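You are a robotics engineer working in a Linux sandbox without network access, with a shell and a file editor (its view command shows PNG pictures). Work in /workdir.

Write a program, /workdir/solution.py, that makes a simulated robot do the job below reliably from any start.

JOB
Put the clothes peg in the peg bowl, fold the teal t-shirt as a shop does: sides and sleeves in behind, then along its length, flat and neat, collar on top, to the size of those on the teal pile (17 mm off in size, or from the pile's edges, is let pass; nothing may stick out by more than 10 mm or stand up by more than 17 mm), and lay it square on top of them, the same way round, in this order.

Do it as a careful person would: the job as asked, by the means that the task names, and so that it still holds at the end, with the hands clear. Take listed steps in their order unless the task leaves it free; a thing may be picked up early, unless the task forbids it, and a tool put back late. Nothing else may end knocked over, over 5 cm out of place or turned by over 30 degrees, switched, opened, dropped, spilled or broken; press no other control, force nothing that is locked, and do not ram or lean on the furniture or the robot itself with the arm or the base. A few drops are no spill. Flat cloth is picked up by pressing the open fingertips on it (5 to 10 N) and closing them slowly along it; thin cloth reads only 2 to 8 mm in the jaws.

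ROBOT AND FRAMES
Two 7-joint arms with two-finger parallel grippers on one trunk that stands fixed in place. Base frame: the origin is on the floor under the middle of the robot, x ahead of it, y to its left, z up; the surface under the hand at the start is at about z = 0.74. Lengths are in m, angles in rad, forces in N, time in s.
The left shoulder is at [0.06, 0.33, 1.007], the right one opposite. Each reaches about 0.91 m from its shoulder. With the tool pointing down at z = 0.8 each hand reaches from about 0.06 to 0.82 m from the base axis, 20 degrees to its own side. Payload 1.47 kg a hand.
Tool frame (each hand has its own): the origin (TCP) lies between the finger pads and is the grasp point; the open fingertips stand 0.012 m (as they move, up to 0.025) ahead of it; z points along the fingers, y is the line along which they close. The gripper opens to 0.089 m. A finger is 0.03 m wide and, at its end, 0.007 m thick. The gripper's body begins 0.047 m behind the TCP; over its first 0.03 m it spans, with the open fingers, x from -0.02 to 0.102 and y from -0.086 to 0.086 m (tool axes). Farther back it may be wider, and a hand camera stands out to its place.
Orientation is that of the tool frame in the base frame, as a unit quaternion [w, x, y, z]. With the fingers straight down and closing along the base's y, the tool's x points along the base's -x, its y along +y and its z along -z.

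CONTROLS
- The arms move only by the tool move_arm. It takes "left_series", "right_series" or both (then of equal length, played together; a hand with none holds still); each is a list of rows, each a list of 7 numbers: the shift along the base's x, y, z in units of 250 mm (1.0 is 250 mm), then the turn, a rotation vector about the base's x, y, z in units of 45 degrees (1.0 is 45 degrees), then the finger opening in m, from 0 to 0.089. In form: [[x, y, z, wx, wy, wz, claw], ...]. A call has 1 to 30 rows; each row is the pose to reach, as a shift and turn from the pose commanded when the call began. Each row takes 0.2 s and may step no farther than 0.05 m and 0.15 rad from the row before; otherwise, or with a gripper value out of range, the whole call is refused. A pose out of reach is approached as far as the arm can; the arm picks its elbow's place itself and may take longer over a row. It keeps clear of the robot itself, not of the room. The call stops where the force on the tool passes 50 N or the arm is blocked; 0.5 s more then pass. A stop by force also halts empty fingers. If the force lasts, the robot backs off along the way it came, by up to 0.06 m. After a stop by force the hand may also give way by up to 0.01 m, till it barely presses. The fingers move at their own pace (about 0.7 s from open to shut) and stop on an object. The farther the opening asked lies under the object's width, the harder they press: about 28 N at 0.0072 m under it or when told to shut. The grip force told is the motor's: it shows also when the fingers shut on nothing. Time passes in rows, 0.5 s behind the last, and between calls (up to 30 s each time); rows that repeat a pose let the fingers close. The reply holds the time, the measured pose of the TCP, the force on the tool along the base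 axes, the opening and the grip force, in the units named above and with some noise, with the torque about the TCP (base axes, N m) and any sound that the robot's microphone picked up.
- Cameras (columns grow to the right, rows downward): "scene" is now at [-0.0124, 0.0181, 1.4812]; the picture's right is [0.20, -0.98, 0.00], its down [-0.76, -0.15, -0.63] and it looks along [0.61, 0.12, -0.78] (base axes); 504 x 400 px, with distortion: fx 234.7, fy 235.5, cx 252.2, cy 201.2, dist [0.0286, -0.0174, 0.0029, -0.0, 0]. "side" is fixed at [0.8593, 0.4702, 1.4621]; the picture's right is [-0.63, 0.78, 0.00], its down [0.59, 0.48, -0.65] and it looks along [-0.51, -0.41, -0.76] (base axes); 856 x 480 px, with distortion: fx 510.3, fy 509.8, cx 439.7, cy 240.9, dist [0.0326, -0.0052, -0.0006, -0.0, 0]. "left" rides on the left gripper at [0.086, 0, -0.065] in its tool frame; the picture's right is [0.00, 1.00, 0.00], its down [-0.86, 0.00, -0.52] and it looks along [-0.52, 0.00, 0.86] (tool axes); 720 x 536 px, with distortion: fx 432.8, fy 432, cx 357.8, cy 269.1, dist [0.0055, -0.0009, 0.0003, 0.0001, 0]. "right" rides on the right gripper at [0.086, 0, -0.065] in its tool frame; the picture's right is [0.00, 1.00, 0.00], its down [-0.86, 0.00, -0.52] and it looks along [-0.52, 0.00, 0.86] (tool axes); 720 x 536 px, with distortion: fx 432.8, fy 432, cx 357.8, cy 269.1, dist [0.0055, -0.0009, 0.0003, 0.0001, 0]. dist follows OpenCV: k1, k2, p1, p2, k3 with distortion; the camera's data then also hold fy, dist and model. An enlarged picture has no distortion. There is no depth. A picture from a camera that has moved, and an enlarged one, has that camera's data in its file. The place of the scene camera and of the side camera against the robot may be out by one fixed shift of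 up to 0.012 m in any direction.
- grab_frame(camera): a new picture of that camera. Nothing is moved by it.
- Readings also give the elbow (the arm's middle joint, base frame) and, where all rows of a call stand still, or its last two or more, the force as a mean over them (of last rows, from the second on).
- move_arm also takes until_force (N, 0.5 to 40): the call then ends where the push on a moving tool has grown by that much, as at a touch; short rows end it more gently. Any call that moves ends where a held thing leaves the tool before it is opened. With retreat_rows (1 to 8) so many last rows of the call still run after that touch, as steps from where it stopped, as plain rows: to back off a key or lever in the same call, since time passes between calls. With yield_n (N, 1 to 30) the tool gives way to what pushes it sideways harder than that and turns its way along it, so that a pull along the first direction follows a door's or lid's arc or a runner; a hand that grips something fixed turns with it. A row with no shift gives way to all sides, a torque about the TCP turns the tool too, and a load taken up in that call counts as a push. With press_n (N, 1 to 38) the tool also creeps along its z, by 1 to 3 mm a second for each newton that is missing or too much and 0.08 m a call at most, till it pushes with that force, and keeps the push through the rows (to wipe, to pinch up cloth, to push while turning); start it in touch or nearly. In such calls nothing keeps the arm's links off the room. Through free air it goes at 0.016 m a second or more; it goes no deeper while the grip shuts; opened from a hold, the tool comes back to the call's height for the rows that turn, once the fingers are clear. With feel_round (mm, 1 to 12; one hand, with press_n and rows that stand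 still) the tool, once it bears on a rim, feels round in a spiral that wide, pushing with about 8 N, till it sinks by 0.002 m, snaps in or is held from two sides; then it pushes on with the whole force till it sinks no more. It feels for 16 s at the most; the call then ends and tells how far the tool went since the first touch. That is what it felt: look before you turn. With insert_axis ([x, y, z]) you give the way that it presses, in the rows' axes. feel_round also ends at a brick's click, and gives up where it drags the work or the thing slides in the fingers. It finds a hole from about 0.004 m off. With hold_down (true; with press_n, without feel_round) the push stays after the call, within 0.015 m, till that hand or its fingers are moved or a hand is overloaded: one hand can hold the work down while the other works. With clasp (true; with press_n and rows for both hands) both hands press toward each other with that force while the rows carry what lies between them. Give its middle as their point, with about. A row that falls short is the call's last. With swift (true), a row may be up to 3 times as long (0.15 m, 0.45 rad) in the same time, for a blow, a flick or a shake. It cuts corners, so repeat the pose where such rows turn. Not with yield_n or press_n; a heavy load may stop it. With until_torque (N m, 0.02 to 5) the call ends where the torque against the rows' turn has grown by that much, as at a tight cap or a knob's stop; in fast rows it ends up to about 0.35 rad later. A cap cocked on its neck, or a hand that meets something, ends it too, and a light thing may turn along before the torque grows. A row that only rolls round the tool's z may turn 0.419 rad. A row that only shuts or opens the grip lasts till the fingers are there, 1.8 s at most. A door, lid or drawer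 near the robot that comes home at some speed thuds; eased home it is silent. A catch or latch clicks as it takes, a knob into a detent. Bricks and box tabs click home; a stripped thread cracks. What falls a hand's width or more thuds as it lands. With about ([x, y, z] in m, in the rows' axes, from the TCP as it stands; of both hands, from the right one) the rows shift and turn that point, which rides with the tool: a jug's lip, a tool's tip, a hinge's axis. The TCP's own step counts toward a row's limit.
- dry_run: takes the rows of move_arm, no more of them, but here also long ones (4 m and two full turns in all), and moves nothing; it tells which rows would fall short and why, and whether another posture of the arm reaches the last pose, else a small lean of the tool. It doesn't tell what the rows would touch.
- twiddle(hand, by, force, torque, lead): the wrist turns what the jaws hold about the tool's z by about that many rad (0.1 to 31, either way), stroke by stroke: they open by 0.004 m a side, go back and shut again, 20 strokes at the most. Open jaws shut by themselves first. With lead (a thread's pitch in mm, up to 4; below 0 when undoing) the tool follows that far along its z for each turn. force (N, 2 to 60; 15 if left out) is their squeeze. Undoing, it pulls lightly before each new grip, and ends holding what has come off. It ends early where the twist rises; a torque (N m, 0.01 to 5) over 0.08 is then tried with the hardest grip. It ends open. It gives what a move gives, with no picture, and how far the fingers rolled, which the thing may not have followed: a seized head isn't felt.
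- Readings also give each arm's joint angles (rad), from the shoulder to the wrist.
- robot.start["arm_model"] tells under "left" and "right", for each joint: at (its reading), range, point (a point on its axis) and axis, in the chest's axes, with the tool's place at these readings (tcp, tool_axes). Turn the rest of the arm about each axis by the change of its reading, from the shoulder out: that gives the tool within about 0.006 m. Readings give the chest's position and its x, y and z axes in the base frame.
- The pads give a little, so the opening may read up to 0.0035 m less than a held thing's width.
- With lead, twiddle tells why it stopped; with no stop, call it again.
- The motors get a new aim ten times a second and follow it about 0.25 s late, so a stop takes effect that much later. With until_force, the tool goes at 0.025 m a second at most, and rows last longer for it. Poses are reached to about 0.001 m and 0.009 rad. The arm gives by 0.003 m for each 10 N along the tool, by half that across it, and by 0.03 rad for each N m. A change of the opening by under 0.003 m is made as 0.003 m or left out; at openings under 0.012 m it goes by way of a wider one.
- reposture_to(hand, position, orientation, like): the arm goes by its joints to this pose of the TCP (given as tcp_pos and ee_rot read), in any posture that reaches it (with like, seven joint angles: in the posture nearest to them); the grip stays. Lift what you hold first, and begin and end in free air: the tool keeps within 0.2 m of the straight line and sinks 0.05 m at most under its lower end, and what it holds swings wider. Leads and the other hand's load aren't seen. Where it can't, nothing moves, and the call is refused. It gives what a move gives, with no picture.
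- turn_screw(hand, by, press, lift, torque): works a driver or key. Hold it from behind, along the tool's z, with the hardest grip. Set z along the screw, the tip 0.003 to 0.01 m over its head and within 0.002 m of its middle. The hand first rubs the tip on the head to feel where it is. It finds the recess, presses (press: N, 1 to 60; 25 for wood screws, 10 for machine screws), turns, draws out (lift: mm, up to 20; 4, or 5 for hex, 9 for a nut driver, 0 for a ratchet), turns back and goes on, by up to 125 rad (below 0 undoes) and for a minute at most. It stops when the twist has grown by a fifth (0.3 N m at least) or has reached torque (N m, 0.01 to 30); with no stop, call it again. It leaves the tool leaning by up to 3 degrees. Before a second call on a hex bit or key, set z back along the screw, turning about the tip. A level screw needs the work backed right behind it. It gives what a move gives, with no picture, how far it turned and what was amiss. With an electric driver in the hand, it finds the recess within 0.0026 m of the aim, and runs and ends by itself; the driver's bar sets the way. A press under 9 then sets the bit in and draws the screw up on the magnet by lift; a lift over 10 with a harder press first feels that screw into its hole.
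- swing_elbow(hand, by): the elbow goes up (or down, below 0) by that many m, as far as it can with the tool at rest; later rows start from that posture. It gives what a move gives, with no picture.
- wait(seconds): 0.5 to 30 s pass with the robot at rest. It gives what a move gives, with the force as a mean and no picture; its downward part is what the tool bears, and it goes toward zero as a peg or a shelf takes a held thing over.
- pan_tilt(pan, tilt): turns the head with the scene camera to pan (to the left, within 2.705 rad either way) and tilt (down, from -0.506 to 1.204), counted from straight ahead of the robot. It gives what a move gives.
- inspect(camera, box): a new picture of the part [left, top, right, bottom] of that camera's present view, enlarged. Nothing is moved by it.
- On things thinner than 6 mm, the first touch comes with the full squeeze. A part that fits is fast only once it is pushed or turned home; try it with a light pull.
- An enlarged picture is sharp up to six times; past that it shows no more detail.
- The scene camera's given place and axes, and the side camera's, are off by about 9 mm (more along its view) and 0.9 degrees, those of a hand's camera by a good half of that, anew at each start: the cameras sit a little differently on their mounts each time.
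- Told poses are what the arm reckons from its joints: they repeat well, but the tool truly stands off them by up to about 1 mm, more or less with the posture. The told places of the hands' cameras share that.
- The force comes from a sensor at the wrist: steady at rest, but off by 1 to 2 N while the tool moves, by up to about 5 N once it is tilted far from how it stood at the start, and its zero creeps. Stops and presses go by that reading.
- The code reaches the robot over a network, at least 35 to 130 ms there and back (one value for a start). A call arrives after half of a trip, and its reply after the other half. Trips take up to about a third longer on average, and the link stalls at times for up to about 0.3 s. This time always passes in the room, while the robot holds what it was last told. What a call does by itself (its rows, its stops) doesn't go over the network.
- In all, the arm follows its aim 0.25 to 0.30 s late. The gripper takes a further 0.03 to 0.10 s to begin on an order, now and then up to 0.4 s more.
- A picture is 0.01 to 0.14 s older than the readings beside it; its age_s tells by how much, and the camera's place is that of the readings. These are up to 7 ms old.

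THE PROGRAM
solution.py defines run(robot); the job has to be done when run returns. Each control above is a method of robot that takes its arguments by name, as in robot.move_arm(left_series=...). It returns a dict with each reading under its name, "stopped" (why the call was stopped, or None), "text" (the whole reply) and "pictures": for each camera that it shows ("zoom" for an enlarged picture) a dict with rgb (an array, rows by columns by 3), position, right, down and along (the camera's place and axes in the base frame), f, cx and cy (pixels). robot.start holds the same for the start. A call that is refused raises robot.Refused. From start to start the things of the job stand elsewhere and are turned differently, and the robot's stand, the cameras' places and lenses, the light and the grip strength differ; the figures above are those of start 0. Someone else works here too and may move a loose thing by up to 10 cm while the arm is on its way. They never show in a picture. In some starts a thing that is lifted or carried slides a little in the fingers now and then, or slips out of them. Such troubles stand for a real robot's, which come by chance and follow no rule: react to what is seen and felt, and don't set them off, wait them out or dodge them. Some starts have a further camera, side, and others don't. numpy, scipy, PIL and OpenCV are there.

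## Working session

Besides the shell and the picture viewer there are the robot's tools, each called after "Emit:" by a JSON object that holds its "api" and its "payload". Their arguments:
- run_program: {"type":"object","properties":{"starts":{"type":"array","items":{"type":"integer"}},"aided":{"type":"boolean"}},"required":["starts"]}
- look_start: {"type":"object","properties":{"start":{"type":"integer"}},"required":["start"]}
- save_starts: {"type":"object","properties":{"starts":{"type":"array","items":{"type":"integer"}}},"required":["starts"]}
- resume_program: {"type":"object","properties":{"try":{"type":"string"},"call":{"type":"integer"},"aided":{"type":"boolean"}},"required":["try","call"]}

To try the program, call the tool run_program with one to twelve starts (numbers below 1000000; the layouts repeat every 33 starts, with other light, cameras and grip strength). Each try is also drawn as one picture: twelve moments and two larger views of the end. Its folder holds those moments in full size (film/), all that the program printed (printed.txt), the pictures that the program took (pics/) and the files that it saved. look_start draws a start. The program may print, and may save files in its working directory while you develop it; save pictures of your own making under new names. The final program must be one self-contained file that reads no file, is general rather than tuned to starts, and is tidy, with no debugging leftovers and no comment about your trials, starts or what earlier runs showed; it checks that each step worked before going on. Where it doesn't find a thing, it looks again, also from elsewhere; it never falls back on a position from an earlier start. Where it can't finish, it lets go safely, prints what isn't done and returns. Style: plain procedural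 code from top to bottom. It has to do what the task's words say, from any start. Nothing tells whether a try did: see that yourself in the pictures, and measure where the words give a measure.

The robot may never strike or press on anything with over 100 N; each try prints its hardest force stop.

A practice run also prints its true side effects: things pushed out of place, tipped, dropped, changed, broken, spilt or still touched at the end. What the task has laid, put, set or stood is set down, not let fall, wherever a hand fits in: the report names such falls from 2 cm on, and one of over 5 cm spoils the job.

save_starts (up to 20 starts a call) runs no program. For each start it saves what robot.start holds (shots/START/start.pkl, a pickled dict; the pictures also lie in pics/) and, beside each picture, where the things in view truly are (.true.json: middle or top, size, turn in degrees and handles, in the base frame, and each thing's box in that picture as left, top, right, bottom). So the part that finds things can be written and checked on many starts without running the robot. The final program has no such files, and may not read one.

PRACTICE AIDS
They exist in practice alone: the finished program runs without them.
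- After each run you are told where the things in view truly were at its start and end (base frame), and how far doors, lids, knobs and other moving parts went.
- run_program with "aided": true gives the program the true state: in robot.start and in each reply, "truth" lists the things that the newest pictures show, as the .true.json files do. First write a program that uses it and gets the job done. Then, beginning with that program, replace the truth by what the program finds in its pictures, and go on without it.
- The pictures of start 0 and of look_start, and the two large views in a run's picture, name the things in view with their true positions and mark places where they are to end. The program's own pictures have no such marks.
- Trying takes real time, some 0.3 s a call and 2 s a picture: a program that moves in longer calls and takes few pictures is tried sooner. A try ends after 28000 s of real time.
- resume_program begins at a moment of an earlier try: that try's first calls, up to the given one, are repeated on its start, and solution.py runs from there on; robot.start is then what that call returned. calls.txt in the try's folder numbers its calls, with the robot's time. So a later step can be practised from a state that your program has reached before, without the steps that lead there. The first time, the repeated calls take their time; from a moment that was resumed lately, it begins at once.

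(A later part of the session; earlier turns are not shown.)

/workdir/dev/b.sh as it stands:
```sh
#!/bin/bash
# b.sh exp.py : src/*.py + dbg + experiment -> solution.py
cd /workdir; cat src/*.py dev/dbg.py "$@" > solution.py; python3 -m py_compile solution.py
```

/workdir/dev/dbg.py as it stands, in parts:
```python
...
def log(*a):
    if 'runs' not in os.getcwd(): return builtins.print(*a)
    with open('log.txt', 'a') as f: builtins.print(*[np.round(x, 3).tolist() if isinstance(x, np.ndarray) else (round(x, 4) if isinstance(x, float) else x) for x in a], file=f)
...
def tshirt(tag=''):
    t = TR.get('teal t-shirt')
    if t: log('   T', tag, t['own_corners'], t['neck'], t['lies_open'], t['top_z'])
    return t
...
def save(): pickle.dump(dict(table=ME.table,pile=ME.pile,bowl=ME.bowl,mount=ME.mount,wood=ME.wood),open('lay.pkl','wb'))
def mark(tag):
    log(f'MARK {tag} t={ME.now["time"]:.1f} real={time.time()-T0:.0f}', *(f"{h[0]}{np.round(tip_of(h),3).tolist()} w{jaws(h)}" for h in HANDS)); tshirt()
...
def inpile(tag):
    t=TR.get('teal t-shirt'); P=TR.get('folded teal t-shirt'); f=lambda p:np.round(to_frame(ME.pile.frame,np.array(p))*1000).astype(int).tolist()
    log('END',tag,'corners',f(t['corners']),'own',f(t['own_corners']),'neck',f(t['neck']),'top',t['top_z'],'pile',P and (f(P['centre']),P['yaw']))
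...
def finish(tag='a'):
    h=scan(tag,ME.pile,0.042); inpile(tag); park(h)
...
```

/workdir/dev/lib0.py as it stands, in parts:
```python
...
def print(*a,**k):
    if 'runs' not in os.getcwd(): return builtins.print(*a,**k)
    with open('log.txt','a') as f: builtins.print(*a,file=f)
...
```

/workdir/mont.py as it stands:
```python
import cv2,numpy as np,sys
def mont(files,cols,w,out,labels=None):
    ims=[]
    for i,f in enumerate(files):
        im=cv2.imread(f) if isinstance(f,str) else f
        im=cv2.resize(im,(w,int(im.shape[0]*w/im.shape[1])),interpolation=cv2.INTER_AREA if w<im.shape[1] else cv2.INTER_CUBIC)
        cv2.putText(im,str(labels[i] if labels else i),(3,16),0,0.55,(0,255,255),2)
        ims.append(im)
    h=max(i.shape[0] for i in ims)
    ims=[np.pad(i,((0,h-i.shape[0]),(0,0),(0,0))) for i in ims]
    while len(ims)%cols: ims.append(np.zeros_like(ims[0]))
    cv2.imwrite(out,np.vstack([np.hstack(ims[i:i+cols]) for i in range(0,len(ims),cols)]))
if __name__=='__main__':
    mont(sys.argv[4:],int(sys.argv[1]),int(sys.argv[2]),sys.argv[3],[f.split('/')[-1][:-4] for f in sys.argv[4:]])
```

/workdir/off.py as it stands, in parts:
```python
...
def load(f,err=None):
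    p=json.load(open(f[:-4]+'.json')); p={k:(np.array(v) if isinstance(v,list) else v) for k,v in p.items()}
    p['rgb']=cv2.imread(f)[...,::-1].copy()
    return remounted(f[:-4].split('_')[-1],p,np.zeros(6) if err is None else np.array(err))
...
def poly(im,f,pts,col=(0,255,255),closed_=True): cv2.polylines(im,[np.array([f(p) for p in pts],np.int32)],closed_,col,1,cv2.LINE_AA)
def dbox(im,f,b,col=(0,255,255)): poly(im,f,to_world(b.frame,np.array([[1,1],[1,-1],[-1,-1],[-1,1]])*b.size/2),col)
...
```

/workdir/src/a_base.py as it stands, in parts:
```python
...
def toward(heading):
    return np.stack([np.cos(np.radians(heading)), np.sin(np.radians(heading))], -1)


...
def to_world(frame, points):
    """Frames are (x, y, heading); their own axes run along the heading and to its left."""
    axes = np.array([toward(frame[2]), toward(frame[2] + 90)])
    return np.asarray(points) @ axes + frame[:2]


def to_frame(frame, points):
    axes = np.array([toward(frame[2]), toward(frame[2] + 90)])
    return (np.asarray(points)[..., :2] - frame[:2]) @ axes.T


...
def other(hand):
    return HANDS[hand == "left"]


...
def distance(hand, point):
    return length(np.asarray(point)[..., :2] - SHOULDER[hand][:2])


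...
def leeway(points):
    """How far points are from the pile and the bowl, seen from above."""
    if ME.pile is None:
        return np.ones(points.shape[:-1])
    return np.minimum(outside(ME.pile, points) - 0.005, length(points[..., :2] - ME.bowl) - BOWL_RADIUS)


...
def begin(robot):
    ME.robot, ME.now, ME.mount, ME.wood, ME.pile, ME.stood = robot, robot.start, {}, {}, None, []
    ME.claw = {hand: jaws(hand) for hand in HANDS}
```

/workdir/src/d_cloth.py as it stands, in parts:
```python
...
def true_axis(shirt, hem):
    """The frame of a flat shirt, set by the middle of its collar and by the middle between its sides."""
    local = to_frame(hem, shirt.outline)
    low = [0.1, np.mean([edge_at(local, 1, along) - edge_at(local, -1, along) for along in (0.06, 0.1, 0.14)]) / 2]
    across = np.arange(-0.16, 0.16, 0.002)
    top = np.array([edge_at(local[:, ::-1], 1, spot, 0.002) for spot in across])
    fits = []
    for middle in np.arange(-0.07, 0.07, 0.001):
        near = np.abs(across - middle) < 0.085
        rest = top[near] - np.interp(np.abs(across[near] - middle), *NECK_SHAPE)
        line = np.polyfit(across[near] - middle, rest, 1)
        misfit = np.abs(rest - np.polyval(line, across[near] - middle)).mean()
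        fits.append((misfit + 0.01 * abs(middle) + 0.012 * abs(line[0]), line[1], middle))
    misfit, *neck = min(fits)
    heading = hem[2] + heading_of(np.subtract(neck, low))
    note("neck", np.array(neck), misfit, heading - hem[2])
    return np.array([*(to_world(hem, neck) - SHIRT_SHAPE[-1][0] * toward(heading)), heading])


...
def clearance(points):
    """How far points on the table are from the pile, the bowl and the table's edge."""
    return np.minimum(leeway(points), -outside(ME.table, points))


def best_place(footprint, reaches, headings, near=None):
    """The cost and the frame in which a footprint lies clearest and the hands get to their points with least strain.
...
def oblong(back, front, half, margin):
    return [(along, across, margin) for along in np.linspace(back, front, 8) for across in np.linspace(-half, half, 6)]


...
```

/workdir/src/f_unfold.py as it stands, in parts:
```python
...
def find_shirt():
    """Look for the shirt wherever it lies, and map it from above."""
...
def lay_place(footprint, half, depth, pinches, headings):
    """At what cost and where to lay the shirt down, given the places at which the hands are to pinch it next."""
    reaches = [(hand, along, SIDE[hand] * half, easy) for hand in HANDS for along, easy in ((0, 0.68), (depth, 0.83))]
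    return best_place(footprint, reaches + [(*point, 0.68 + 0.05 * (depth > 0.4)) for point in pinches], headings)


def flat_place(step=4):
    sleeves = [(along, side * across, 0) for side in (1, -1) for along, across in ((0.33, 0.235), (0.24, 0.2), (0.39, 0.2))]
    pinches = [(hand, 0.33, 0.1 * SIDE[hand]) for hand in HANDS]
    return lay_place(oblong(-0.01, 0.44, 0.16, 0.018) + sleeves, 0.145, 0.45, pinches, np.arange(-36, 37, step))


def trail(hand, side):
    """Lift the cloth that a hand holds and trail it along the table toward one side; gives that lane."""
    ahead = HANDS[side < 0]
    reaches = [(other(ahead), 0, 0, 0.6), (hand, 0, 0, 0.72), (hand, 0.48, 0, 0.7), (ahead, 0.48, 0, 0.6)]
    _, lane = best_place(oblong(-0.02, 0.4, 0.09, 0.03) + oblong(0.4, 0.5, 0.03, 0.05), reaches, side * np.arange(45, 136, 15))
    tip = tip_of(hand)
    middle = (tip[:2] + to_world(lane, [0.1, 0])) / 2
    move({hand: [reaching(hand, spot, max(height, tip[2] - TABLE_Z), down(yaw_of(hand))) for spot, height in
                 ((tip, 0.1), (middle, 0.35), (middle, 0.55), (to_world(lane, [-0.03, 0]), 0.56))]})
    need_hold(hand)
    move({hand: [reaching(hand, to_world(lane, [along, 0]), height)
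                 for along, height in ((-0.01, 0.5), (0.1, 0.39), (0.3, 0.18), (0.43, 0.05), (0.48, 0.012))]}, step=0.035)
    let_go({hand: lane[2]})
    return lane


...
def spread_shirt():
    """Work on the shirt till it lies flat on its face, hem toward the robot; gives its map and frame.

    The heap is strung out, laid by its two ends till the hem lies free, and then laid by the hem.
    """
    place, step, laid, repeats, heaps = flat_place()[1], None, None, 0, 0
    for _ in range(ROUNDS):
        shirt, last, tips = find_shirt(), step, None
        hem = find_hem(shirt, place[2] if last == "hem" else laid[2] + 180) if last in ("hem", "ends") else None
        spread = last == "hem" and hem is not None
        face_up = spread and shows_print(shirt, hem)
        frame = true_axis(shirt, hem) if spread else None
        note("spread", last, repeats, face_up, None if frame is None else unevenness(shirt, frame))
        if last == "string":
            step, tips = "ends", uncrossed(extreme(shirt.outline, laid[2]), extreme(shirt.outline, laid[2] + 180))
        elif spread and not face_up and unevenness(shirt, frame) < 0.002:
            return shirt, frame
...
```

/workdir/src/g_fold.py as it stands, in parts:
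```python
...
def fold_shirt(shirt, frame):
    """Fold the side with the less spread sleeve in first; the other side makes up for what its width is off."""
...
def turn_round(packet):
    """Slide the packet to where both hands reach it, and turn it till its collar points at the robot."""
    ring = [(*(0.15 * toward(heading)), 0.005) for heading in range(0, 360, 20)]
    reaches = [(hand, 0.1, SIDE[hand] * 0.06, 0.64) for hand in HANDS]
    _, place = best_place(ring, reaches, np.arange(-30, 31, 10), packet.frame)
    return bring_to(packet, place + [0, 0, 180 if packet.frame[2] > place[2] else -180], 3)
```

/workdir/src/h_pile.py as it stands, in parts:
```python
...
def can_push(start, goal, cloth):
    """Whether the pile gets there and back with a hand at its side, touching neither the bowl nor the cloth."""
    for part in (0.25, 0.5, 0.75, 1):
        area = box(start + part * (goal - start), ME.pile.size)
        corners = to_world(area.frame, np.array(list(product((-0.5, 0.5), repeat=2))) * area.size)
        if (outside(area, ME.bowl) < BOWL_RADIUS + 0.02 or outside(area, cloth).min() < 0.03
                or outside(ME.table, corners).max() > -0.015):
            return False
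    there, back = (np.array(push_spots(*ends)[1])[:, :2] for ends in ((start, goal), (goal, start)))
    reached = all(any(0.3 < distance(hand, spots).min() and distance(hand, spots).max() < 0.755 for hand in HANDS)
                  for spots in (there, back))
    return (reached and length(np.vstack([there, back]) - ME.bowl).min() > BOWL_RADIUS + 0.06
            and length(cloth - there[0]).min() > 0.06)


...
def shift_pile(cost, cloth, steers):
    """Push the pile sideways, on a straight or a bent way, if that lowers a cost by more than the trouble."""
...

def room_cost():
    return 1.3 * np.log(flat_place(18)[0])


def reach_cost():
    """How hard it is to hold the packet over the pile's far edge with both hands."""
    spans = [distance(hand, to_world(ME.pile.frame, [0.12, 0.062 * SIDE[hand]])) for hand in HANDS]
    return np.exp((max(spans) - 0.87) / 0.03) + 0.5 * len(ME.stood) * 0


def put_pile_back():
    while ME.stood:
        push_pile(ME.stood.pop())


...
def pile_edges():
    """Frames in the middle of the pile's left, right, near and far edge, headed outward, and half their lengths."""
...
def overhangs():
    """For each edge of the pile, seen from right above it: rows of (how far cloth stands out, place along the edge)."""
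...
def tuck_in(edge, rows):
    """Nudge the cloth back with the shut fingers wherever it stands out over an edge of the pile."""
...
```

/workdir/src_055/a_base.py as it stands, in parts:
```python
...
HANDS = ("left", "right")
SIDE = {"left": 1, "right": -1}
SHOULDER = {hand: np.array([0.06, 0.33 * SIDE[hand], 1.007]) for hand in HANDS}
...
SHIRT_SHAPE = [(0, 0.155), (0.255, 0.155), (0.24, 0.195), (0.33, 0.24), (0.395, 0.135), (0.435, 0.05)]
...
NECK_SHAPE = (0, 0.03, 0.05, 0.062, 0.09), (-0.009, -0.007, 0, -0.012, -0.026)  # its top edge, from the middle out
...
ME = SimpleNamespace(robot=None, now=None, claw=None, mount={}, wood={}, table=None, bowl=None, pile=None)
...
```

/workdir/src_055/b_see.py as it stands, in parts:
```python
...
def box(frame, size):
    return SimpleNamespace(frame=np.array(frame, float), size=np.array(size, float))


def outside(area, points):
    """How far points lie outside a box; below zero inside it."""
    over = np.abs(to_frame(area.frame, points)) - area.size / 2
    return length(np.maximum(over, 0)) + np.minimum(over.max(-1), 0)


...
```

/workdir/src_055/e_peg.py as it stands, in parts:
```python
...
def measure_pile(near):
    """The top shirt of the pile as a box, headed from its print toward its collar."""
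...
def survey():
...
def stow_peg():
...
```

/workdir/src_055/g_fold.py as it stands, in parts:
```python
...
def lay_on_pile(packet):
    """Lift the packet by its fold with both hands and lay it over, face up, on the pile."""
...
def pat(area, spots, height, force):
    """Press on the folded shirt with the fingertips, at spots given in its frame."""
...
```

```bash
cd /workdir; cat dev/dbg.py dev/y4.py; cat t12.py; cat laymap.py
```

```text
# ---- DEV
import os, re, builtins, time, pickle
RUN = int(re.findall(r'runs/(\d+)_', os.getcwd())[0]) if 'runs/' in os.getcwd() else 0
START = int(re.findall(r'start(\d+)', os.getcwd())[0]) if 'start' in os.getcwd() else 0
T0 = time.time(); TR = {}
def log(*a):
    if 'runs' not in os.getcwd(): return builtins.print(*a)
    with open('log.txt', 'a') as f: builtins.print(*[np.round(x, 3).tolist() if isinstance(x, np.ndarray) else (round(x, 4) if isinstance(x, float) else x) for x in a], file=f)
def say(tag='', hs=HANDS):
    r = ME.now
    ex = [l[:110] for l in r['text'].split('\n') if not l.startswith(('time', 'left_', 'right_', 'chest', 'head', 'taken')) and 'joints allow' not in l]
    log(f"[{time.time()-T0:.0f}s sim {r['time']:.1f}] {tag}", ' | '.join(f"{h[0]} {np.round(tip_of(h),3).tolist()} F{np.round(force_on(h),1).tolist()} w{jaws(h)}" for h in hs), ex or '')
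def picture(camera):
    r = ME.robot.grab_frame(camera=camera)
    for t in r.get('truth') or []: TR[t['name'] + ('' if t['name'] != 'folded teal t-shirt' or t['centre'][2] > 0.76 else ' low')] = t
    return remounted(camera, r['pictures'][camera], ME.mount.get(camera, np.zeros(6)))
def tshirt(tag=''):
    t = TR.get('teal t-shirt')
    if t: log('   T', tag, t['own_corners'], t['neck'], t['lies_open'], t['top_z'])
    return t
_command = command
def command(name, **a):
    try: r = _command(name, **a)
    except ME.robot.Refused as e:
        log('REFUSED', name, str(e)[:300]); raise
    if name in ('move_arm', 'reposture_to') and ('out of reach' in r['text'] or (r['stopped'] and 'until_force' not in a)): say('!! ' + name+' '+str(r['stopped'])[:60])
    return r
def save(): pickle.dump(dict(table=ME.table,pile=ME.pile,bowl=ME.bowl,mount=ME.mount,wood=ME.wood),open('lay.pkl','wb'))
def mark(tag):
    log(f'MARK {tag} t={ME.now["time"]:.1f} real={time.time()-T0:.0f}', *(f"{h[0]}{np.round(tip_of(h),3).tolist()} w{jaws(h)}" for h in HANDS)); tshirt()
def keep(tag,chart=None):
    pass
_see=see_shirt
NSEE=[0]
def see_shirt(hand,near,*a,**k):
    global LASTV
    c=_see(hand,near,*a,**k); NSEE[0]+=1
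    if c is not None:
        m=(c.points.max(0)+c.points.min(0))/2; r=max(0.2,np.ptp(c.points,axis=0).max()/2+0.04); px=420; res=2*r/px; s=-np.arange(-r,r,res)[:px]
        X,Y=np.meshgrid(m[0]+s,m[1]+s,indexing='ij'); uv=project(LASTV,np.stack([X,Y,np.full_like(X,0.744)],-1)).astype(np.float32)
        im=cv2.remap(LASTV.rgb[...,::-1].copy(),uv,None,cv2.INTER_CUBIC); im=(255*(im/255.)**(1/1.3)).astype(np.uint8)
        f=lambda p:(int(round((m[1]+r-p[1])/res)),int(round((m[0]+r-p[0])/res)))
        for p in c.outline[::6]: im[min(max(f(p)[1],0),px-1),min(max(f(p)[0],0),px-1)]=(0,255,255)
        for x in np.arange(np.ceil((m[0]-r)/.1)*.1,m[0]+r,.1):
            cv2.putText(im,f'{x:.1f}',(0,f((x,0))[1]+4),0,0.4,(0,0,160),1)
            for y in np.arange(np.ceil((m[1]-r)/.1)*.1,m[1]+r,.1): cv2.circle(im,f((x,y)),1,(0,0,255),-1)
        for y in np.arange(np.ceil((m[1]-r)/.1)*.1,m[1]+r,.1): cv2.putText(im,f'{y:.1f}',(f((0,y))[0]-10,px-4),0,0.4,(0,0,160),1)
        t=TR.get('teal t-shirt')
        if t:
            for k,p in enumerate(t['own_corners']+[t['neck']]): cv2.putText(im,'ABbaN'[k],f(p),0,0.45,(255,255,255),1); cv2.circle(im,f(p),1,(255,255,255),-1)
        SEE[:]=[im,f,f'see{NSEE[0]:02d}.jpg']; cv2.imwrite(SEE[2],im)
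    return c
SEE=[]
_look=look
def look(*a,**k):
    global LASTV
    LASTV=_look(*a,**k); return LASTV
_pinch=pinch
def pinch(hand,edge,inward,*a,**k):
    ok=_pinch(hand,edge,inward,*a,**k); log('  pinch',hand[0],np.round(edge,3),round(inward),'->',np.round(tip_of(hand),3),'F',force_on(hand)[2],'w',jaws(hand))
    if SEE: im,f,n=SEE; cv2.arrowedLine(im,f(edge-0.02*toward(inward)),f(edge),(0,200,0) if ok else (0,0,255),1,tipLength=0.4); cv2.imwrite(n,im)
    return ok
def hung(place): pass
def note(*a): log(f'  [{ME.now["time"]:.0f}]',*a)
def traced(name):
    f=globals()[name]
    def g(*a,**k):
        try: r=f(*a,**k)
        except Slipped: log('SLIPPED in',name,*(f"{h[0]}{np.round(tip_of(h),3).tolist()} w{jaws(h)}" for h in HANDS)); raise
        log(f'{name} t={ME.now["time"]:.1f} real={time.time()-T0:.0f}', r if isinstance(r,(float,np.ndarray,bool,np.bool_)) else '')
        return r
    globals()[name]=g
for _n in 'pull_taut trail lay_by_ends lay_by_hem spread_shirt fold_side fold_length turn_round lay_on_pile'.split(): traced(_n)
def zoom(cam,c,r,h=0.0,name=None):
    v=picture(cam)
    uv=project(v,np.array([[c[0]+a,c[1]+b,TABLE_Z+h] for a in(-r,r) for b in(-r,r)])); H,W=v.rgb.shape[:2]
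    z=ME.robot.inspect(camera=cam,box=[int(max(0,uv[:,0].min())),int(max(0,uv[:,1].min())),int(min(W,uv[:,0].max())),int(min(H,uv[:,1].max()))])
    im=z['pictures']['zoom']['rgb'][...,::-1]; NSEE[0]+=1; cv2.imwrite(f'see{NSEE[0]:02d}.jpg',cv2.resize(im,None,fx=500/im.shape[1],fy=500/im.shape[1],interpolation=cv2.INTER_AREA))

def guarded(f):
    import traceback
    def run(robot):
        try: f(robot)
        except Exception: log('CRASH',' | '.join(l.strip() for l in traceback.format_exc().split(chr(10)) if 'File' in l or l[:1] not in ' T')[-500:].replace('File "/',''))
    return run
def inpile(tag):
    t=TR.get('teal t-shirt'); P=TR.get('folded teal t-shirt'); f=lambda p:np.round(to_frame(ME.pile.frame,np.array(p))*1000).astype(int).tolist()
    log('END',tag,'corners',f(t['corners']),'own',f(t['own_corners']),'neck',f(t['neck']),'top',t['top_z'],'pile',P and (f(P['centre']),P['yaw']))
def scan(tag,area,lift=0.0):
    c=area.frame; h=nearer_hand(c[:2]); clear_way(h); vs=[]
    for off,ht in (((0,0.07),0.32),((0,-0.07),0.32),((-0.07,0),0.32),((0,0),0.38)):
        v=look(h,to_world(c,off),None,ht+lift); vs.append(SimpleNamespace(**{k:getattr(v,k) for k in 'camera rgb lens dist place axes'.split()}))
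    t=TR['teal t-shirt']; log('SCAN',tag,'top',round(1000*(t['top_z']-TABLE_Z-lift)),'own',np.round(to_frame(c,np.array(t['own_corners']))*1000).astype(int).tolist())
    pickle.dump(dict(pile=area,views=vs,lift=lift,truth=t),open(f'end{tag}.pkl','wb')); return h
def finish(tag='a'):
    h=scan(tag,ME.pile,0.042); inpile(tag); park(h)
def restore(robot, run):
    begin(robot)
    for k, v in pickle.load(open(f'/workdir/runs/{run:03d}_start{START}/lay.pkl','rb')).items(): setattr(ME, k, v)
    ME.claw = {h: (0 if jaws(h) < 0.012 else jaws(h)) for h in HANDS}; save()
V=START//33
ROUNDS=9; HEM_FIRST=V%3!=1; ARC=(0.46,0.5,0.42)[V%3]; HEM_SHIFT=-0.008; SHIFT=0.012 if HEM_FIRST else 0.004; TOP=0.213; BITE=0.03; HEM_BITE=0.016
@guarded
def run(robot):
    begin(robot); survey(); stow_peg(); save(); mark('peg')
    shirt,frame=spread_shirt(); tshirt()
    packet=fold_shirt(shirt,frame); t=TR['teal t-shirt']; log('neck from fold',to_frame(packet.frame,np.array(t['neck']))+[packet.size[0]/2,0],t['top_z'])
    scan('p',packet)
    packet=turn_round(packet); t=TR['teal t-shirt']; log('neck from fold',to_frame(packet.frame,np.array(t['neck']))+[packet.size[0]/2,0],t['top_z'])
    lay_on_pile(packet); finish('a')
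    pat(ME.pile,[(u,v) for v in (-0.055,0.055,0) for u in (0.045,0.01,-0.025,-0.07)],PILE_HEIGHT,10); finish('b')
from off import *
F=pickle.load(open('flats.pkl','rb'))
def fit(sh,hem,pm,ps,scales,drop):
    local = to_frame(hem, sh.outline)
    across = np.arange(-0.16, 0.16, 0.002)
    top = np.array([edge_at(local[:, ::-1], 1, spot, 0.002) for spot in across])
    prior=np.mean(across[top>top.max()-drop][[0,-1]])
    fits=[]
    for middle,sc in product(prior+np.arange(-0.025,0.025,0.001),scales):
        near = np.abs(across - middle) < 0.085
        rest = top[near] - np.interp(np.abs(across[near] - middle)/sc, *NECK_SHAPE)
        line = np.polyfit(across[near] - middle, rest, 1)
        fits.append((np.abs(rest - np.polyval(line, across[near] - middle)).mean() + pm * abs(middle-prior) + ps * abs(line[0]), middle))
    return prior,min(fits)[1]
for drop in (0.012,0.02,0.03):
  for pm,ps,sc in ((0.01,0,[1]),(0.01,0.004,[1]),(0.01,0,[0.8,0.9,1]),(0.03,0.004,[0.8,0.9,1])):
    R=np.array([np.array(fit(sh,hem,pm,ps,sc,drop))-to_frame(hem,neck)[1] for n,sh,hem,own,neck in F])*1000
    print(drop,pm,ps,sc,'prior sd',R[:,0].std().round(1),np.abs(R[:,0]).max().round(),'fit',R[:,1].mean().round(1),R[:,1].std().round(1),np.abs(R[:,1]).max().round())
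from off import *
import off,time
L=pickle.load(open('lays.pkl','rb')); ims=[]
off.note=lambda *a:None
def push_pile(g): ME.pile.frame=g
off.push_pile=push_pile
for s in range(33):
    l=L[s]
    ME.table=l['table']; ME.pile=box(l['pile'],[0.22,0.18]); ME.bowl=l['bowl']; ME.stood=[]
    k=170; im=np.full((190,290,3),255,np.uint8); f=lambda p:(int((1.0-p[1])*k),int((1.12-p[0])*k))
    dbox(im,f,ME.table,(150,190,220)); dbox(im,f,ME.pile,(200,200,200)); cv2.circle(im,f(ME.bowl),int(0.063*k),(0,60,200),1)
    for h in HANDS: cv2.circle(im,f(SHOULDER[h]),3,(0,0,0),-1)
    heap=l['heap']+toward(np.arange(0,360,15))*[0.1,0.14]; poly(im,f,heap,(220,220,170))
    t=time.time(); c0=flat_place()[0]
    if c0>float(sys.argv[1]): shift_pile(room_cost,heap,[0])
    c1,p=flat_place(); dbox(im,f,ME.pile,(160,120,0)); S=np.array(SHIRT_SHAPE+[(a,-b) for a,b in SHIRT_SHAPE[::-1]]); poly(im,f,to_world(p,S),(0,150,0))
    ring = [(*(0.15 * toward(heading)), 0.005) for heading in range(0, 360, 20)]; pk=np.array([*to_world(p,[0.33,0]),p[2]])
    c2,place=best_place(ring,[(hand, 0.1, SIDE[hand] * 0.06, 0.64) for hand in HANDS],np.arange(-30,31,10),pk); P=to_world(place,np.array(oblong(-.11,.11,.09,0))[:,:2]); dbox(im,f,box(place,[.22,.18]),(0,220,0))
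    d=lambda:max(round(float(distance(h,to_world(ME.pile.frame,[0.12,SIDE[h]*0.062]))),2) for h in HANDS)
    d0=d(); n=len(ME.stood); old=ME.pile.frame; shift_pile(reach_cost,P,[-130,0,130])
    if ME.pile.frame is not old: dbox(im,f,ME.pile,(200,0,200))
    cv2.putText(im,f"{s} c{c0:.0f}>{c1:.0f} r{d0}>{d()} n{n}{len(ME.stood)} p{c2:.0f}",(3,14),0,0.45,(0,0,0),1); ims.append(im); print(s,round(time.time()-t),end='; ',flush=True)
ims+=[ims[0]*0]*(-len(ims)%6)
cv2.imwrite('v/a.png',np.vstack([np.hstack(ims[i:i+6]) for i in range(0,len(ims),6)]))
```

```bash
cd /workdir; python3 - <<'E'
import re
p='src/d_cloth.py'; s=open(p).read()
old=s[s.index("    fits = []\n    for middle in np.arange(-0.07"):s.index("    misfit, *neck = min(fits)")]
new='''    crown, fits = across[top > top.max() - 0.02][[0, -1]].mean(), []
    for middle, scale in product(crown + np.arange(-0.025, 0.025, 0.001), (0.8, 0.9, 1)):
        near = np.abs(across - middle) < 0.085
        rest = top[near] - np.interp(np.abs(across[near] - middle) / scale, *NECK_SHAPE)
        line = np.polyfit(across[near] - middle, rest, 1)
        misfit = np.abs(rest - np.polyval(line, across[near] - middle)).mean()
        fits.append((misfit + 0.01 * abs(middle - crown), line[1], middle))
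'''
s=s.replace(old,new); open(p,'w').write(s)
p='src/g_fold.py'; s=open(p).read()
s=s.replace("ring = [(*(0.15 * toward(heading)), 0.005) for heading in range(0, 360, 20)]","ring = [(*(radius * toward(heading)), 0.005) for heading in range(0, 360, 20) for radius in (0.05, 0.15)]")
open(p,'w').write(s)
p='src/h_pile.py'; s=open(p).read()
s=s.replace(" + 0.5 * len(ME.stood) * 0","").replace("max() < 0.755","max() < 0.81")
open(p,'w').write(s)
E
sed -i 's/ring = \[(\*(0.15 \* toward(heading)), 0.005) for heading in range(0, 360, 20)\]/ring = [(*(r * toward(heading)), 0.005) for heading in range(0, 360, 20) for r in (0.05,0.15)]/' laymap.py; cat off.py; time python3 laymap.py 40
```

```text
"""offline helpers: from off import *"""
import glob,json,sys,pickle,os
for _f in sorted(glob.glob('/workdir/src/*.py')): exec(compile(open(_f).read(),_f,'exec'))
from mont import mont
def load(f,err=None):
    p=json.load(open(f[:-4]+'.json')); p={k:(np.array(v) if isinstance(v,list) else v) for k,v in p.items()}
    p['rgb']=cv2.imread(f)[...,::-1].copy()
    return remounted(f[:-4].split('_')[-1],p,np.zeros(6) if err is None else np.array(err))
def rect(view,c,r,px=500,h=0.0,gain=1.3,grid=0.05):
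    res=2*r/px; s=-np.arange(-r,r,res)[:px]
    X,Y=np.meshgrid(c[0]+s,c[1]+s,indexing='ij')
    uv=project(view,np.stack([X,Y,np.full_like(X,0.74+h)],-1)).astype(np.float32)
    im=cv2.remap(view.rgb[...,::-1].copy(),uv,None,cv2.INTER_CUBIC); im=(255*(im/255.)**(1/gain)).astype(np.uint8)
    f=lambda p:(int(round((c[1]+r-p[1])/res)),int(round((c[0]+r-p[0])/res)))
    if grid:
        for x in np.arange(np.ceil((c[0]-r)/grid)*grid,c[0]+r,grid):
            cv2.putText(im,f'{x:.2f}',(0,f((x,0))[1]+4),0,0.35,(0,0,160),1)
            for y in np.arange(np.ceil((c[1]-r)/grid)*grid,c[1]+r,grid): cv2.circle(im,f((x,y)),1,(0,0,255),-1)
        for y in np.arange(np.ceil((c[1]-r)/grid)*grid,c[1]+r,grid): cv2.putText(im,f'{y:.2f}'.replace('0.','.'),(f((0,y))[0]-10,px-4),0,0.35,(0,0,160),1)
    return im,f
def poly(im,f,pts,col=(0,255,255),closed_=True): cv2.polylines(im,[np.array([f(p) for p in pts],np.int32)],closed_,col,1,cv2.LINE_AA)
def dbox(im,f,b,col=(0,255,255)): poly(im,f,to_world(b.frame,np.array([[1,1],[1,-1],[-1,-1],[-1,1]])*b.size/2),col)
def true_of(s):
    th={}
    for f in glob.glob(f'/workdir/shots/{s%33}/pics/*.true.json')+glob.glob(f'/workdir/shots/{s%33+33}/pics/*.true.json'):
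        for t in json.load(open(f))['things']: th[t['name']+(' low' if t['name'].startswith('folded') and t['centre'][2]<0.76 else '')]=t
    return th
def note(*a): print(*a)
0 3; 1 3; 2 3; 3 3; 4 3; 5 3; 6 3; 7 12; 8 3; 9 3; 10 4; 11 3; 12 4; 13 3; 14 3; 15 3; 16 3; 17 3; 18 3; 19 3; 20 3; 21 3; 22 3; 23 3; 24 3; 25 3; 26 3; 27 3; 28 3; 29 3; 30 3; 31 3; 32 3; 
real	1m55.888s
user	1m44.106s
sys	0m11.014s
```

View /workdir/v/a.png

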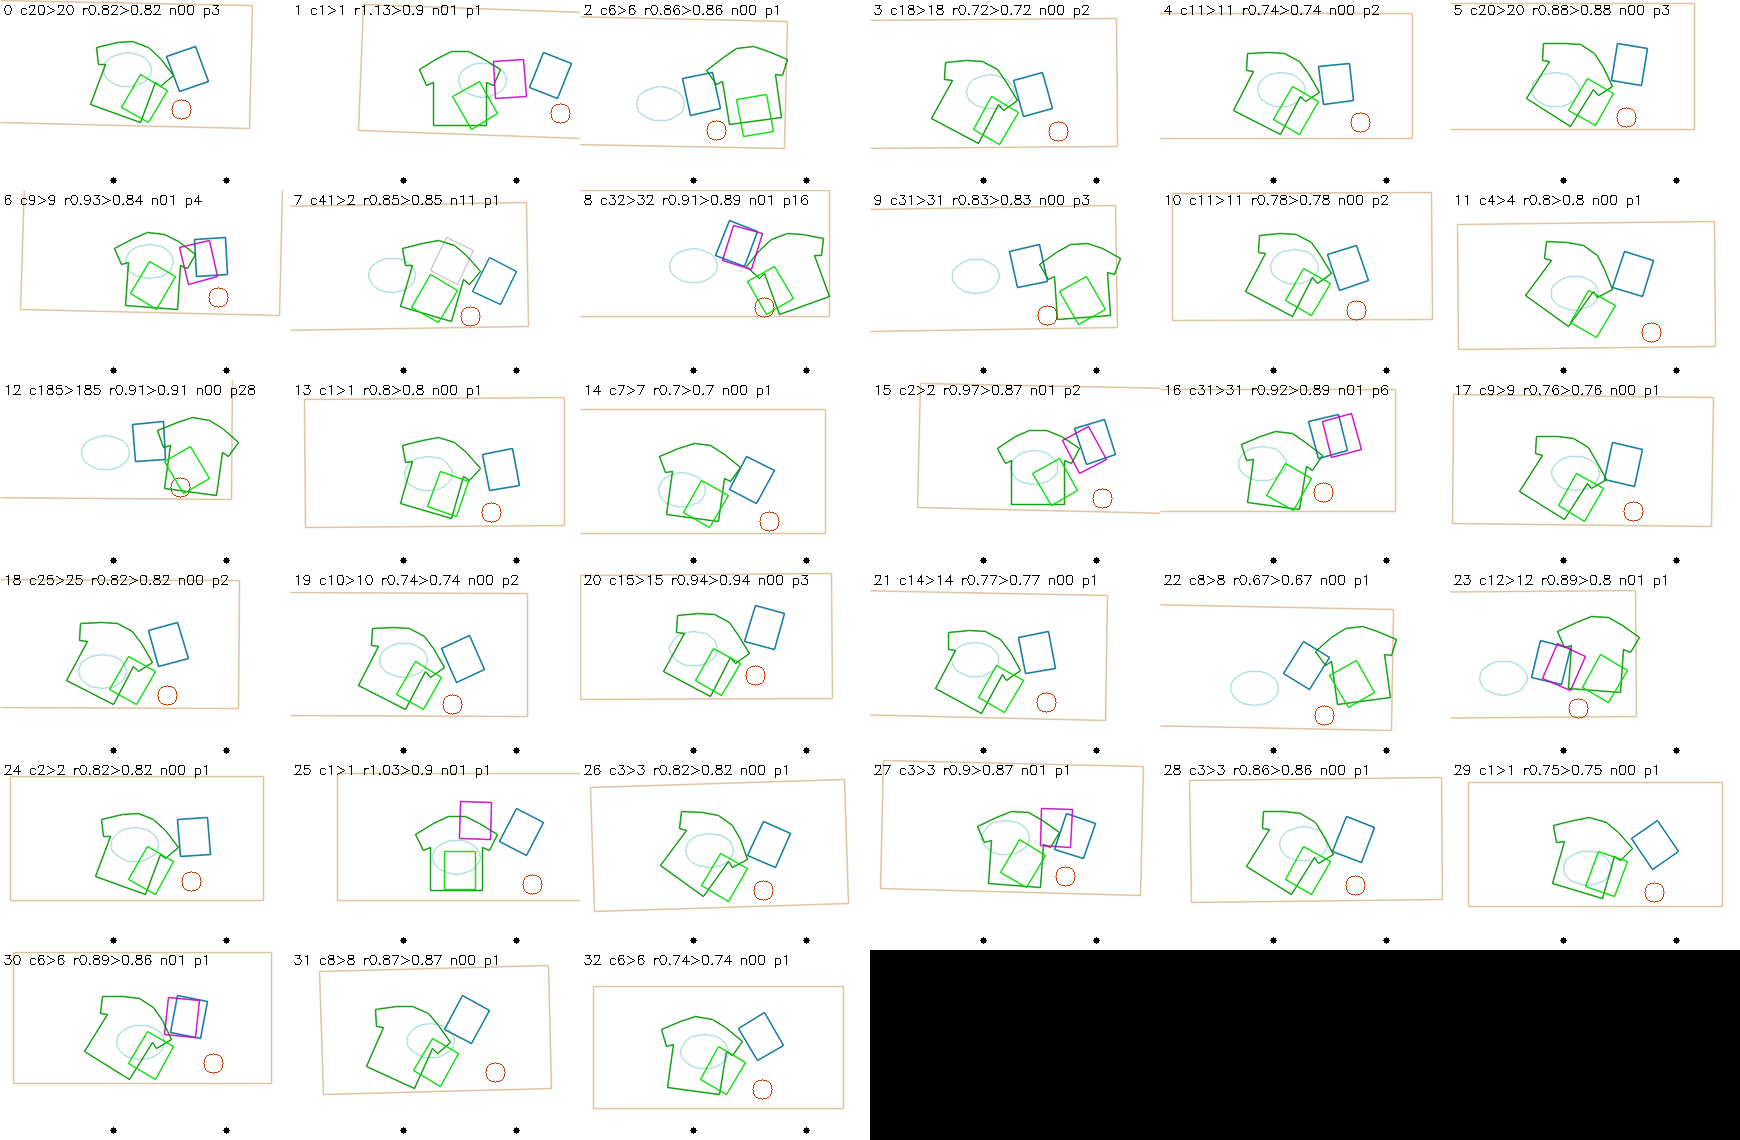

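```bash
cd /workdir; python3 - <<'E'
p='src/d_cloth.py'; s=open(p).read()
s=s.replace('''    """How far points on the table are from the pile, the bowl and the table's edge."""
    return np.minimum(leeway(points), -outside(ME.table, points))''','''    """How far points on the table are from the pile, the bowl and the table's edge; an overlap counts threefold."""
    gap = leeway(points)
    return np.minimum(np.minimum(gap, 3 * gap), -outside(ME.table, points))''')
open(p,'w').write(s)
E
cat > t14.py <<'E'
from off import *
import off,time
L=pickle.load(open('lays.pkl','rb')); ims=[]
off.note=lambda *a:None
def push_pile(g): ME.pile.frame=g
off.push_pile=push_pile
def lane_for(hand,side):
    ahead = HANDS[side < 0]
    reaches = [(other(ahead), 0, 0, 0.6), (hand, 0, 0, 0.72), (hand, 0.48, 0, 0.7), (ahead, 0.48, 0, 0.6)]
    return best_place(oblong(-0.02, 0.4, 0.09, 0.03) + oblong(0.4, 0.5, 0.03, 0.05), reaches, side * np.arange(45, 136, 15))
def ends_place():
    cloth = oblong(0.03, 0.31, 0.165, 0.025) + oblong(0.27, 0.31, 0.165, 0.06)
    return lay_place(cloth + oblong(0.045, 0.12, 0.25, 0.04), 0.22, 0.32,[(hand, 0.3, 0.15 * SIDE[hand]) for hand in HANDS], np.arange(-50, 51, 10))
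for s in map(int,sys.argv[2:]):
    l=L[s]
    ME.table=l['table']; ME.pile=box(l['pile'],[0.22,0.18]); ME.bowl=l['bowl']; ME.stood=[]
    k=240; im=np.full((270,410,3),255,np.uint8); f=lambda p:(int((1.0-p[1])*k),int((1.12-p[0])*k))
    dbox(im,f,ME.table,(150,190,220)); dbox(im,f,ME.pile,(200,200,200)); cv2.circle(im,f(ME.bowl),int(0.063*k),(0,60,200),1)
    for h in HANDS: cv2.circle(im,f(SHOULDER[h]),3,(0,0,0),-1)
    heap=l['heap']+toward(np.arange(0,360,15))*[0.1,0.14]; poly(im,f,heap,(220,220,170))
    c0=flat_place()[0]
    if c0>float(sys.argv[1]): shift_pile(room_cost,heap,[0])
    cl,lane=lane_for('left',-1); cloth=to_world(lane,np.array(oblong(0,0.48,0.08,0))[:,:2]); dbox(im,f,box([*to_world(lane,[.24,0]),lane[2]],[.48,.16]),(255,150,150))
    if flat_place()[0]>float(sys.argv[1]): shift_pile(room_cost,cloth,[0])
    ce,pe=ends_place(); dbox(im,f,box([*to_world(pe,[.17,0]),pe[2]],[.28,.33]),(0,200,255))
    c1,p=flat_place(); dbox(im,f,ME.pile,(160,120,0)); S=np.array(SHIRT_SHAPE+[(a,-b) for a,b in SHIRT_SHAPE[::-1]]); poly(im,f,to_world(p,S),(0,150,0))
    ring = [(*(r * toward(heading)), 0.005) for heading in range(0, 360, 20) for r in (0.05,0.15)]; pk=np.array([*to_world(p,[0.33,0]),p[2]])
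    c2,place=best_place(ring,[(hand, 0.1, SIDE[hand] * 0.06, 0.64) for hand in HANDS],np.arange(-30,31,10),pk); P=to_world(place,np.array(oblong(-.11,.11,.09,0))[:,:2]); dbox(im,f,box(place,[.22,.18]),(0,220,0))
    d=lambda:max(round(float(distance(h,to_world(ME.pile.frame,[0.12,SIDE[h]*0.062]))),2) for h in HANDS)
    d0=d(); n=len(ME.stood); old=ME.pile.frame; shift_pile(reach_cost,P,[-130,0,130])
    if ME.pile.frame is not old: dbox(im,f,ME.pile,(200,0,200))
    cv2.putText(im,f"{s} c{c0:.0f}>{c1:.0f} l{cl:.0f} e{ce:.0f} r{d0}>{d()} n{n}{len(ME.stood)} p{c2:.0f}",(3,14),0,0.45,(0,0,0),1); ims.append(im)
ims+=[ims[0]*0]*(-len(ims)%4)
cv2.imwrite('v/a.png',np.vstack([np.hstack(ims[i:i+4]) for i in range(0,len(ims),4)]))
E
python3 t14.py 30 2 7 8 9 12 16 22 23
```

```text
(no output)
```

View /workdir/v/a.png

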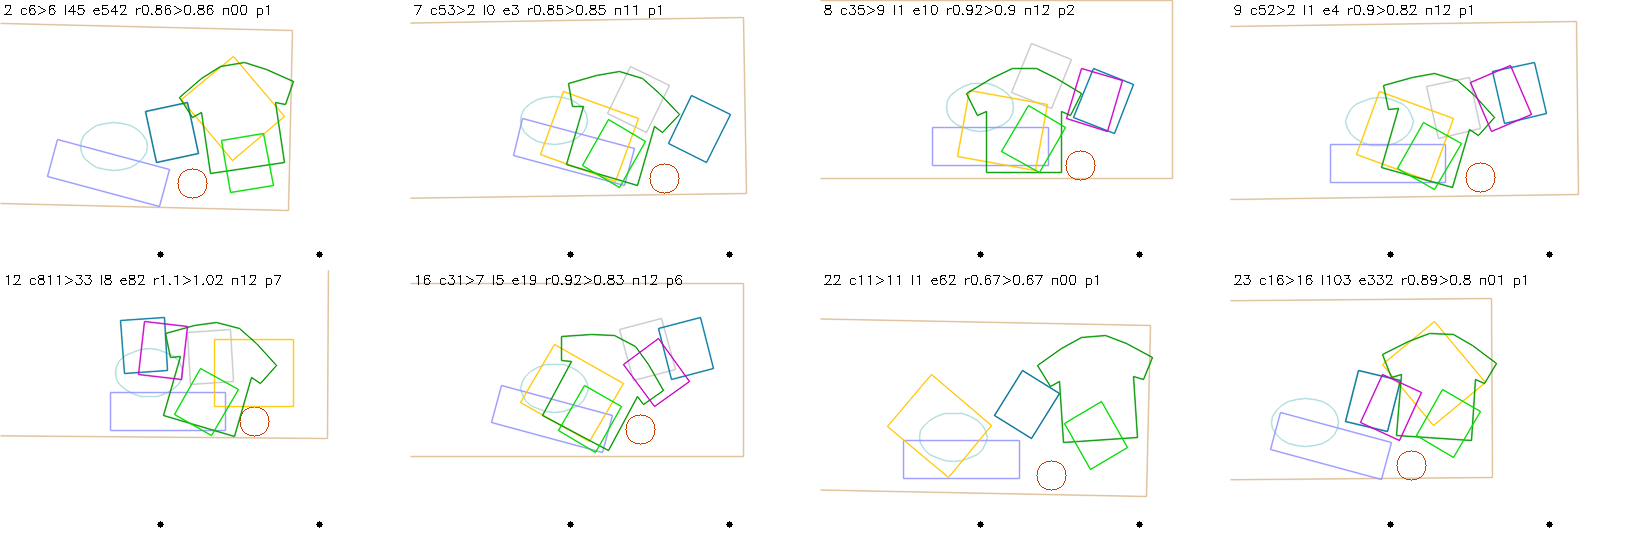

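```bash
cd /workdir; python3 - <<'E'
p='src/f_unfold.py'; s=open(p).read()
s=s.replace('''    cloth = oblong(0.03, 0.31, 0.165, 0.025) + oblong(0.27, 0.31, 0.165, 0.06)
    _, place = lay_place(cloth + oblong(0.045, 0.12, 0.25, 0.04), 0.22, 0.32,
                         [(hand, 0.3, 0.15 * SIDE[hand]) for hand in HANDS], np.arange(-50, 51, 10))
    lay_down''','''    place = ends_place()[1]
    lay_down''')
s=s.replace('''def trail(hand, side):''','''def ends_place(step=10):
    cloth = oblong(0.03, 0.31, 0.165, 0.025) + oblong(0.27, 0.31, 0.165, 0.06) + oblong(0.045, 0.12, 0.25, 0.04)
    return lay_place(cloth, 0.22, 0.32, [(hand, 0.3, 0.15 * SIDE[hand]) for hand in HANDS], np.arange(-50, 51, step))


def trail(hand, side):''')
open(p,'w').write(s)
p='src/h_pile.py'; s=open(p).read()
s=s.replace('''def room_cost():
    return 1.3 * np.log(flat_place(18)[0])
''','''def room_cost():
    """How cramped the table is for spreading the shirt, with the pile where it stands."""
    return 1.3 * np.log(flat_place(18)[0] + 0.3 * ends_place(25)[0] + 0.1 * reach_cost())
''')
open(p,'w').write(s)
s=open('t14.py').read()
s=s[:s.index("def ends_place")]+s[s.index("for s in map"):]
s=s.replace("if c0>float(sys.argv[1]): shift","if room_cost()>float(sys.argv[1]): shift").replace("    if flat_place()[0]>float(sys.argv[1]): shift_pile(room_cost,cloth,[0])","    t=time.time()\n    for _ in range(2):\n        if room_cost()>float(sys.argv[1]): shift_pile(room_cost,cloth,[0])\n    print(s,round(time.time()-t),end='; ')")
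open('t14.py','w').write(s)
E
python3 t14.py 5 2 7 8 9 12 16 22 23
```

```text
2 22; 7 2; 8 2; 9 27; 12 49; 16 2; 22 2; 23 32; 
```

View /workdir/v/a.png

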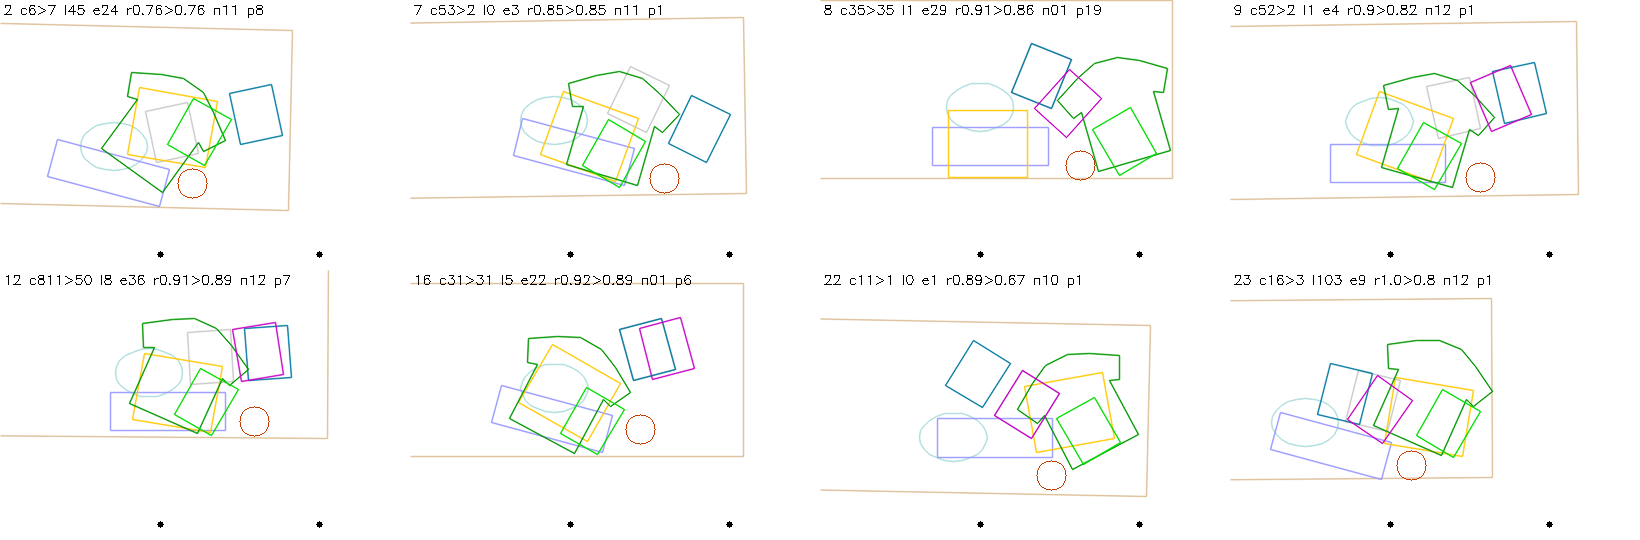

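```bash
cd /workdir; python3 - <<'E'
p='src/f_unfold.py'; s=open(p).read()
s=s.replace('''    place, step, laid, repeats, heaps = flat_place()[1], None, None, 0, 0
    for _ in range(ROUNDS):
        shirt, last, tips = find_shirt(), step, None
''','''    step, laid, repeats, heaps = None, None, 0, 0
    for _ in range(ROUNDS):
        shirt, last, tips = find_shirt(), step, None
        if last != "hem":
            if room_cost() > 5:
                shift_pile(room_cost, shirt.points, [0])
            place = flat_place()[1]
''')
open(p,'w').write(s)
E
cat > dev/y5.py <<'E'
ROUNDS=9
def tpile(tag):
    P=TR.get('folded teal t-shirt'); Q=TR.get('folded teal t-shirt low'); log('PILE',tag,ME.pile.frame,P and (P['centre'],P['yaw']),Q and (Q['centre'],Q['yaw']))
_pp=push_pile
def push_pile(g):
    _pp(g); tpile('pushed')
@guarded
def run(robot):
    begin(robot); survey(); stow_peg(); ME.pile=measure_pile(ME.pile.frame[:2]); save(); mark('peg'); tpile('start')
    shirt,frame=spread_shirt(); tshirt()
    packet=fold_shirt(shirt,frame); t=TR['teal t-shirt']; log('neck from fold',to_frame(packet.frame,np.array(t['neck']))+[packet.size[0]/2,0],t['top_z'])
    packet=turn_round(packet); t=TR['teal t-shirt']; log('neck from fold',to_frame(packet.frame,np.array(t['neck']))+[packet.size[0]/2,0],t['top_z'])
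    ME.pile=measure_pile(ME.pile.frame[:2])
    shift_pile(reach_cost,packet.outline,[-130,0,130])
    lay_on_pile(packet); finish('a')
    pat()
    rows=overhangs(); inpile('pat')
    if max(r[:,0].max() for r in rows)>0.005:
        finish('b')
        for (edge,_),r in zip(pile_edges()[:3],rows):
            if r[:,0].max()>0.005: tuck_in(edge,r)
        overhangs()
    finish('c')
    put_pile_back(); mark('done')
E
dev/b.sh dev/y5.py; cat lg.sh fin.py
```

```text
#!/bin/bash
# lg.sh run : one line per start of the spreading log
for d in $(ls -d runs/$1_start* | sort -t t -k3 -n); do echo -n "${d#*start}: "; grep -E "spread |!!|SLIP|CRASH|pull_taut|REFUS" $d/log.txt | sed -E 's/pull_taut t=[0-9.]* real=[0-9]*/sp/; s/^ *\[[0-9]+\] spread //; s/ False//; s/ None$//; s/SLIPPED in ([a-z_]*).*w([0-9.]+) r.*w([0-9.]+)/SLIP \1 \2 \3/; s/^\[[0-9]+s sim ([0-9]+)[.0-9]*\] !! (.{45}).*/!!\1 \2/' | cut -c1-70 | tr '\n' ';' | cut -c1-600; echo; done
"""fin.py run px cols [tags] [starts]: top view at the end in the pile's frame"""
from off import *
ims=[]; px=int(sys.argv[2]); tags=sys.argv[4] if len(sys.argv)>4 else 'a'
for d in sorted(glob.glob(f'runs/{sys.argv[1]}_start*'),key=lambda d:int(d.split('start')[1])):
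  s=d.split('start')[1]
  if len(sys.argv)>5 and s not in sys.argv[5].split(','): continue
  for tag in tags:
    if not os.path.exists(d+f'/end{tag}.pkl'): continue
    E=pickle.load(open(d+f'/end{tag}.pkl','rb')); P=E['pile']; v=E['views'][-1]
    g=np.linspace(0.16,-0.16,px); U,V=np.meshgrid(g,g,indexing='ij')
    uv=project(v,np.dstack([to_world(P.frame,np.stack([U,V],-1)),np.full(U.shape,0.753+E.get('lift',0.042))])).astype(np.float32)
    im=cv2.remap(v.rgb[...,::-1].copy(),uv,None,cv2.INTER_CUBIC); im=np.uint8(255*(im/255.)**(1/1.3))
    f=lambda u,w:(int(round((0.16-w)/0.32*px)),int(round((0.16-u)/0.32*px)))
    for m,c in((0,(0,255,255)),(0.015,(0,0,255))):
        a,b=0.112+m,0.092+m
        for su in(1,-1):
            for sv in(1,-1): cv2.polylines(im,[np.array([f(su*(a-0.02),sv*b),f(su*a,sv*b),f(su*a,sv*(b-0.02))])],False,c,1)
    cv2.putText(im,s+tag,(3,18),0,0.6,(0,255,255),2); ims.append(im)
c=int(sys.argv[3]); ims+=[ims[0]*0]*(-len(ims)%c)
cv2.imwrite('v/a.png',np.vstack([np.hstack(ims[i:i+c]) for i in range(0,len(ims),c)]))
```

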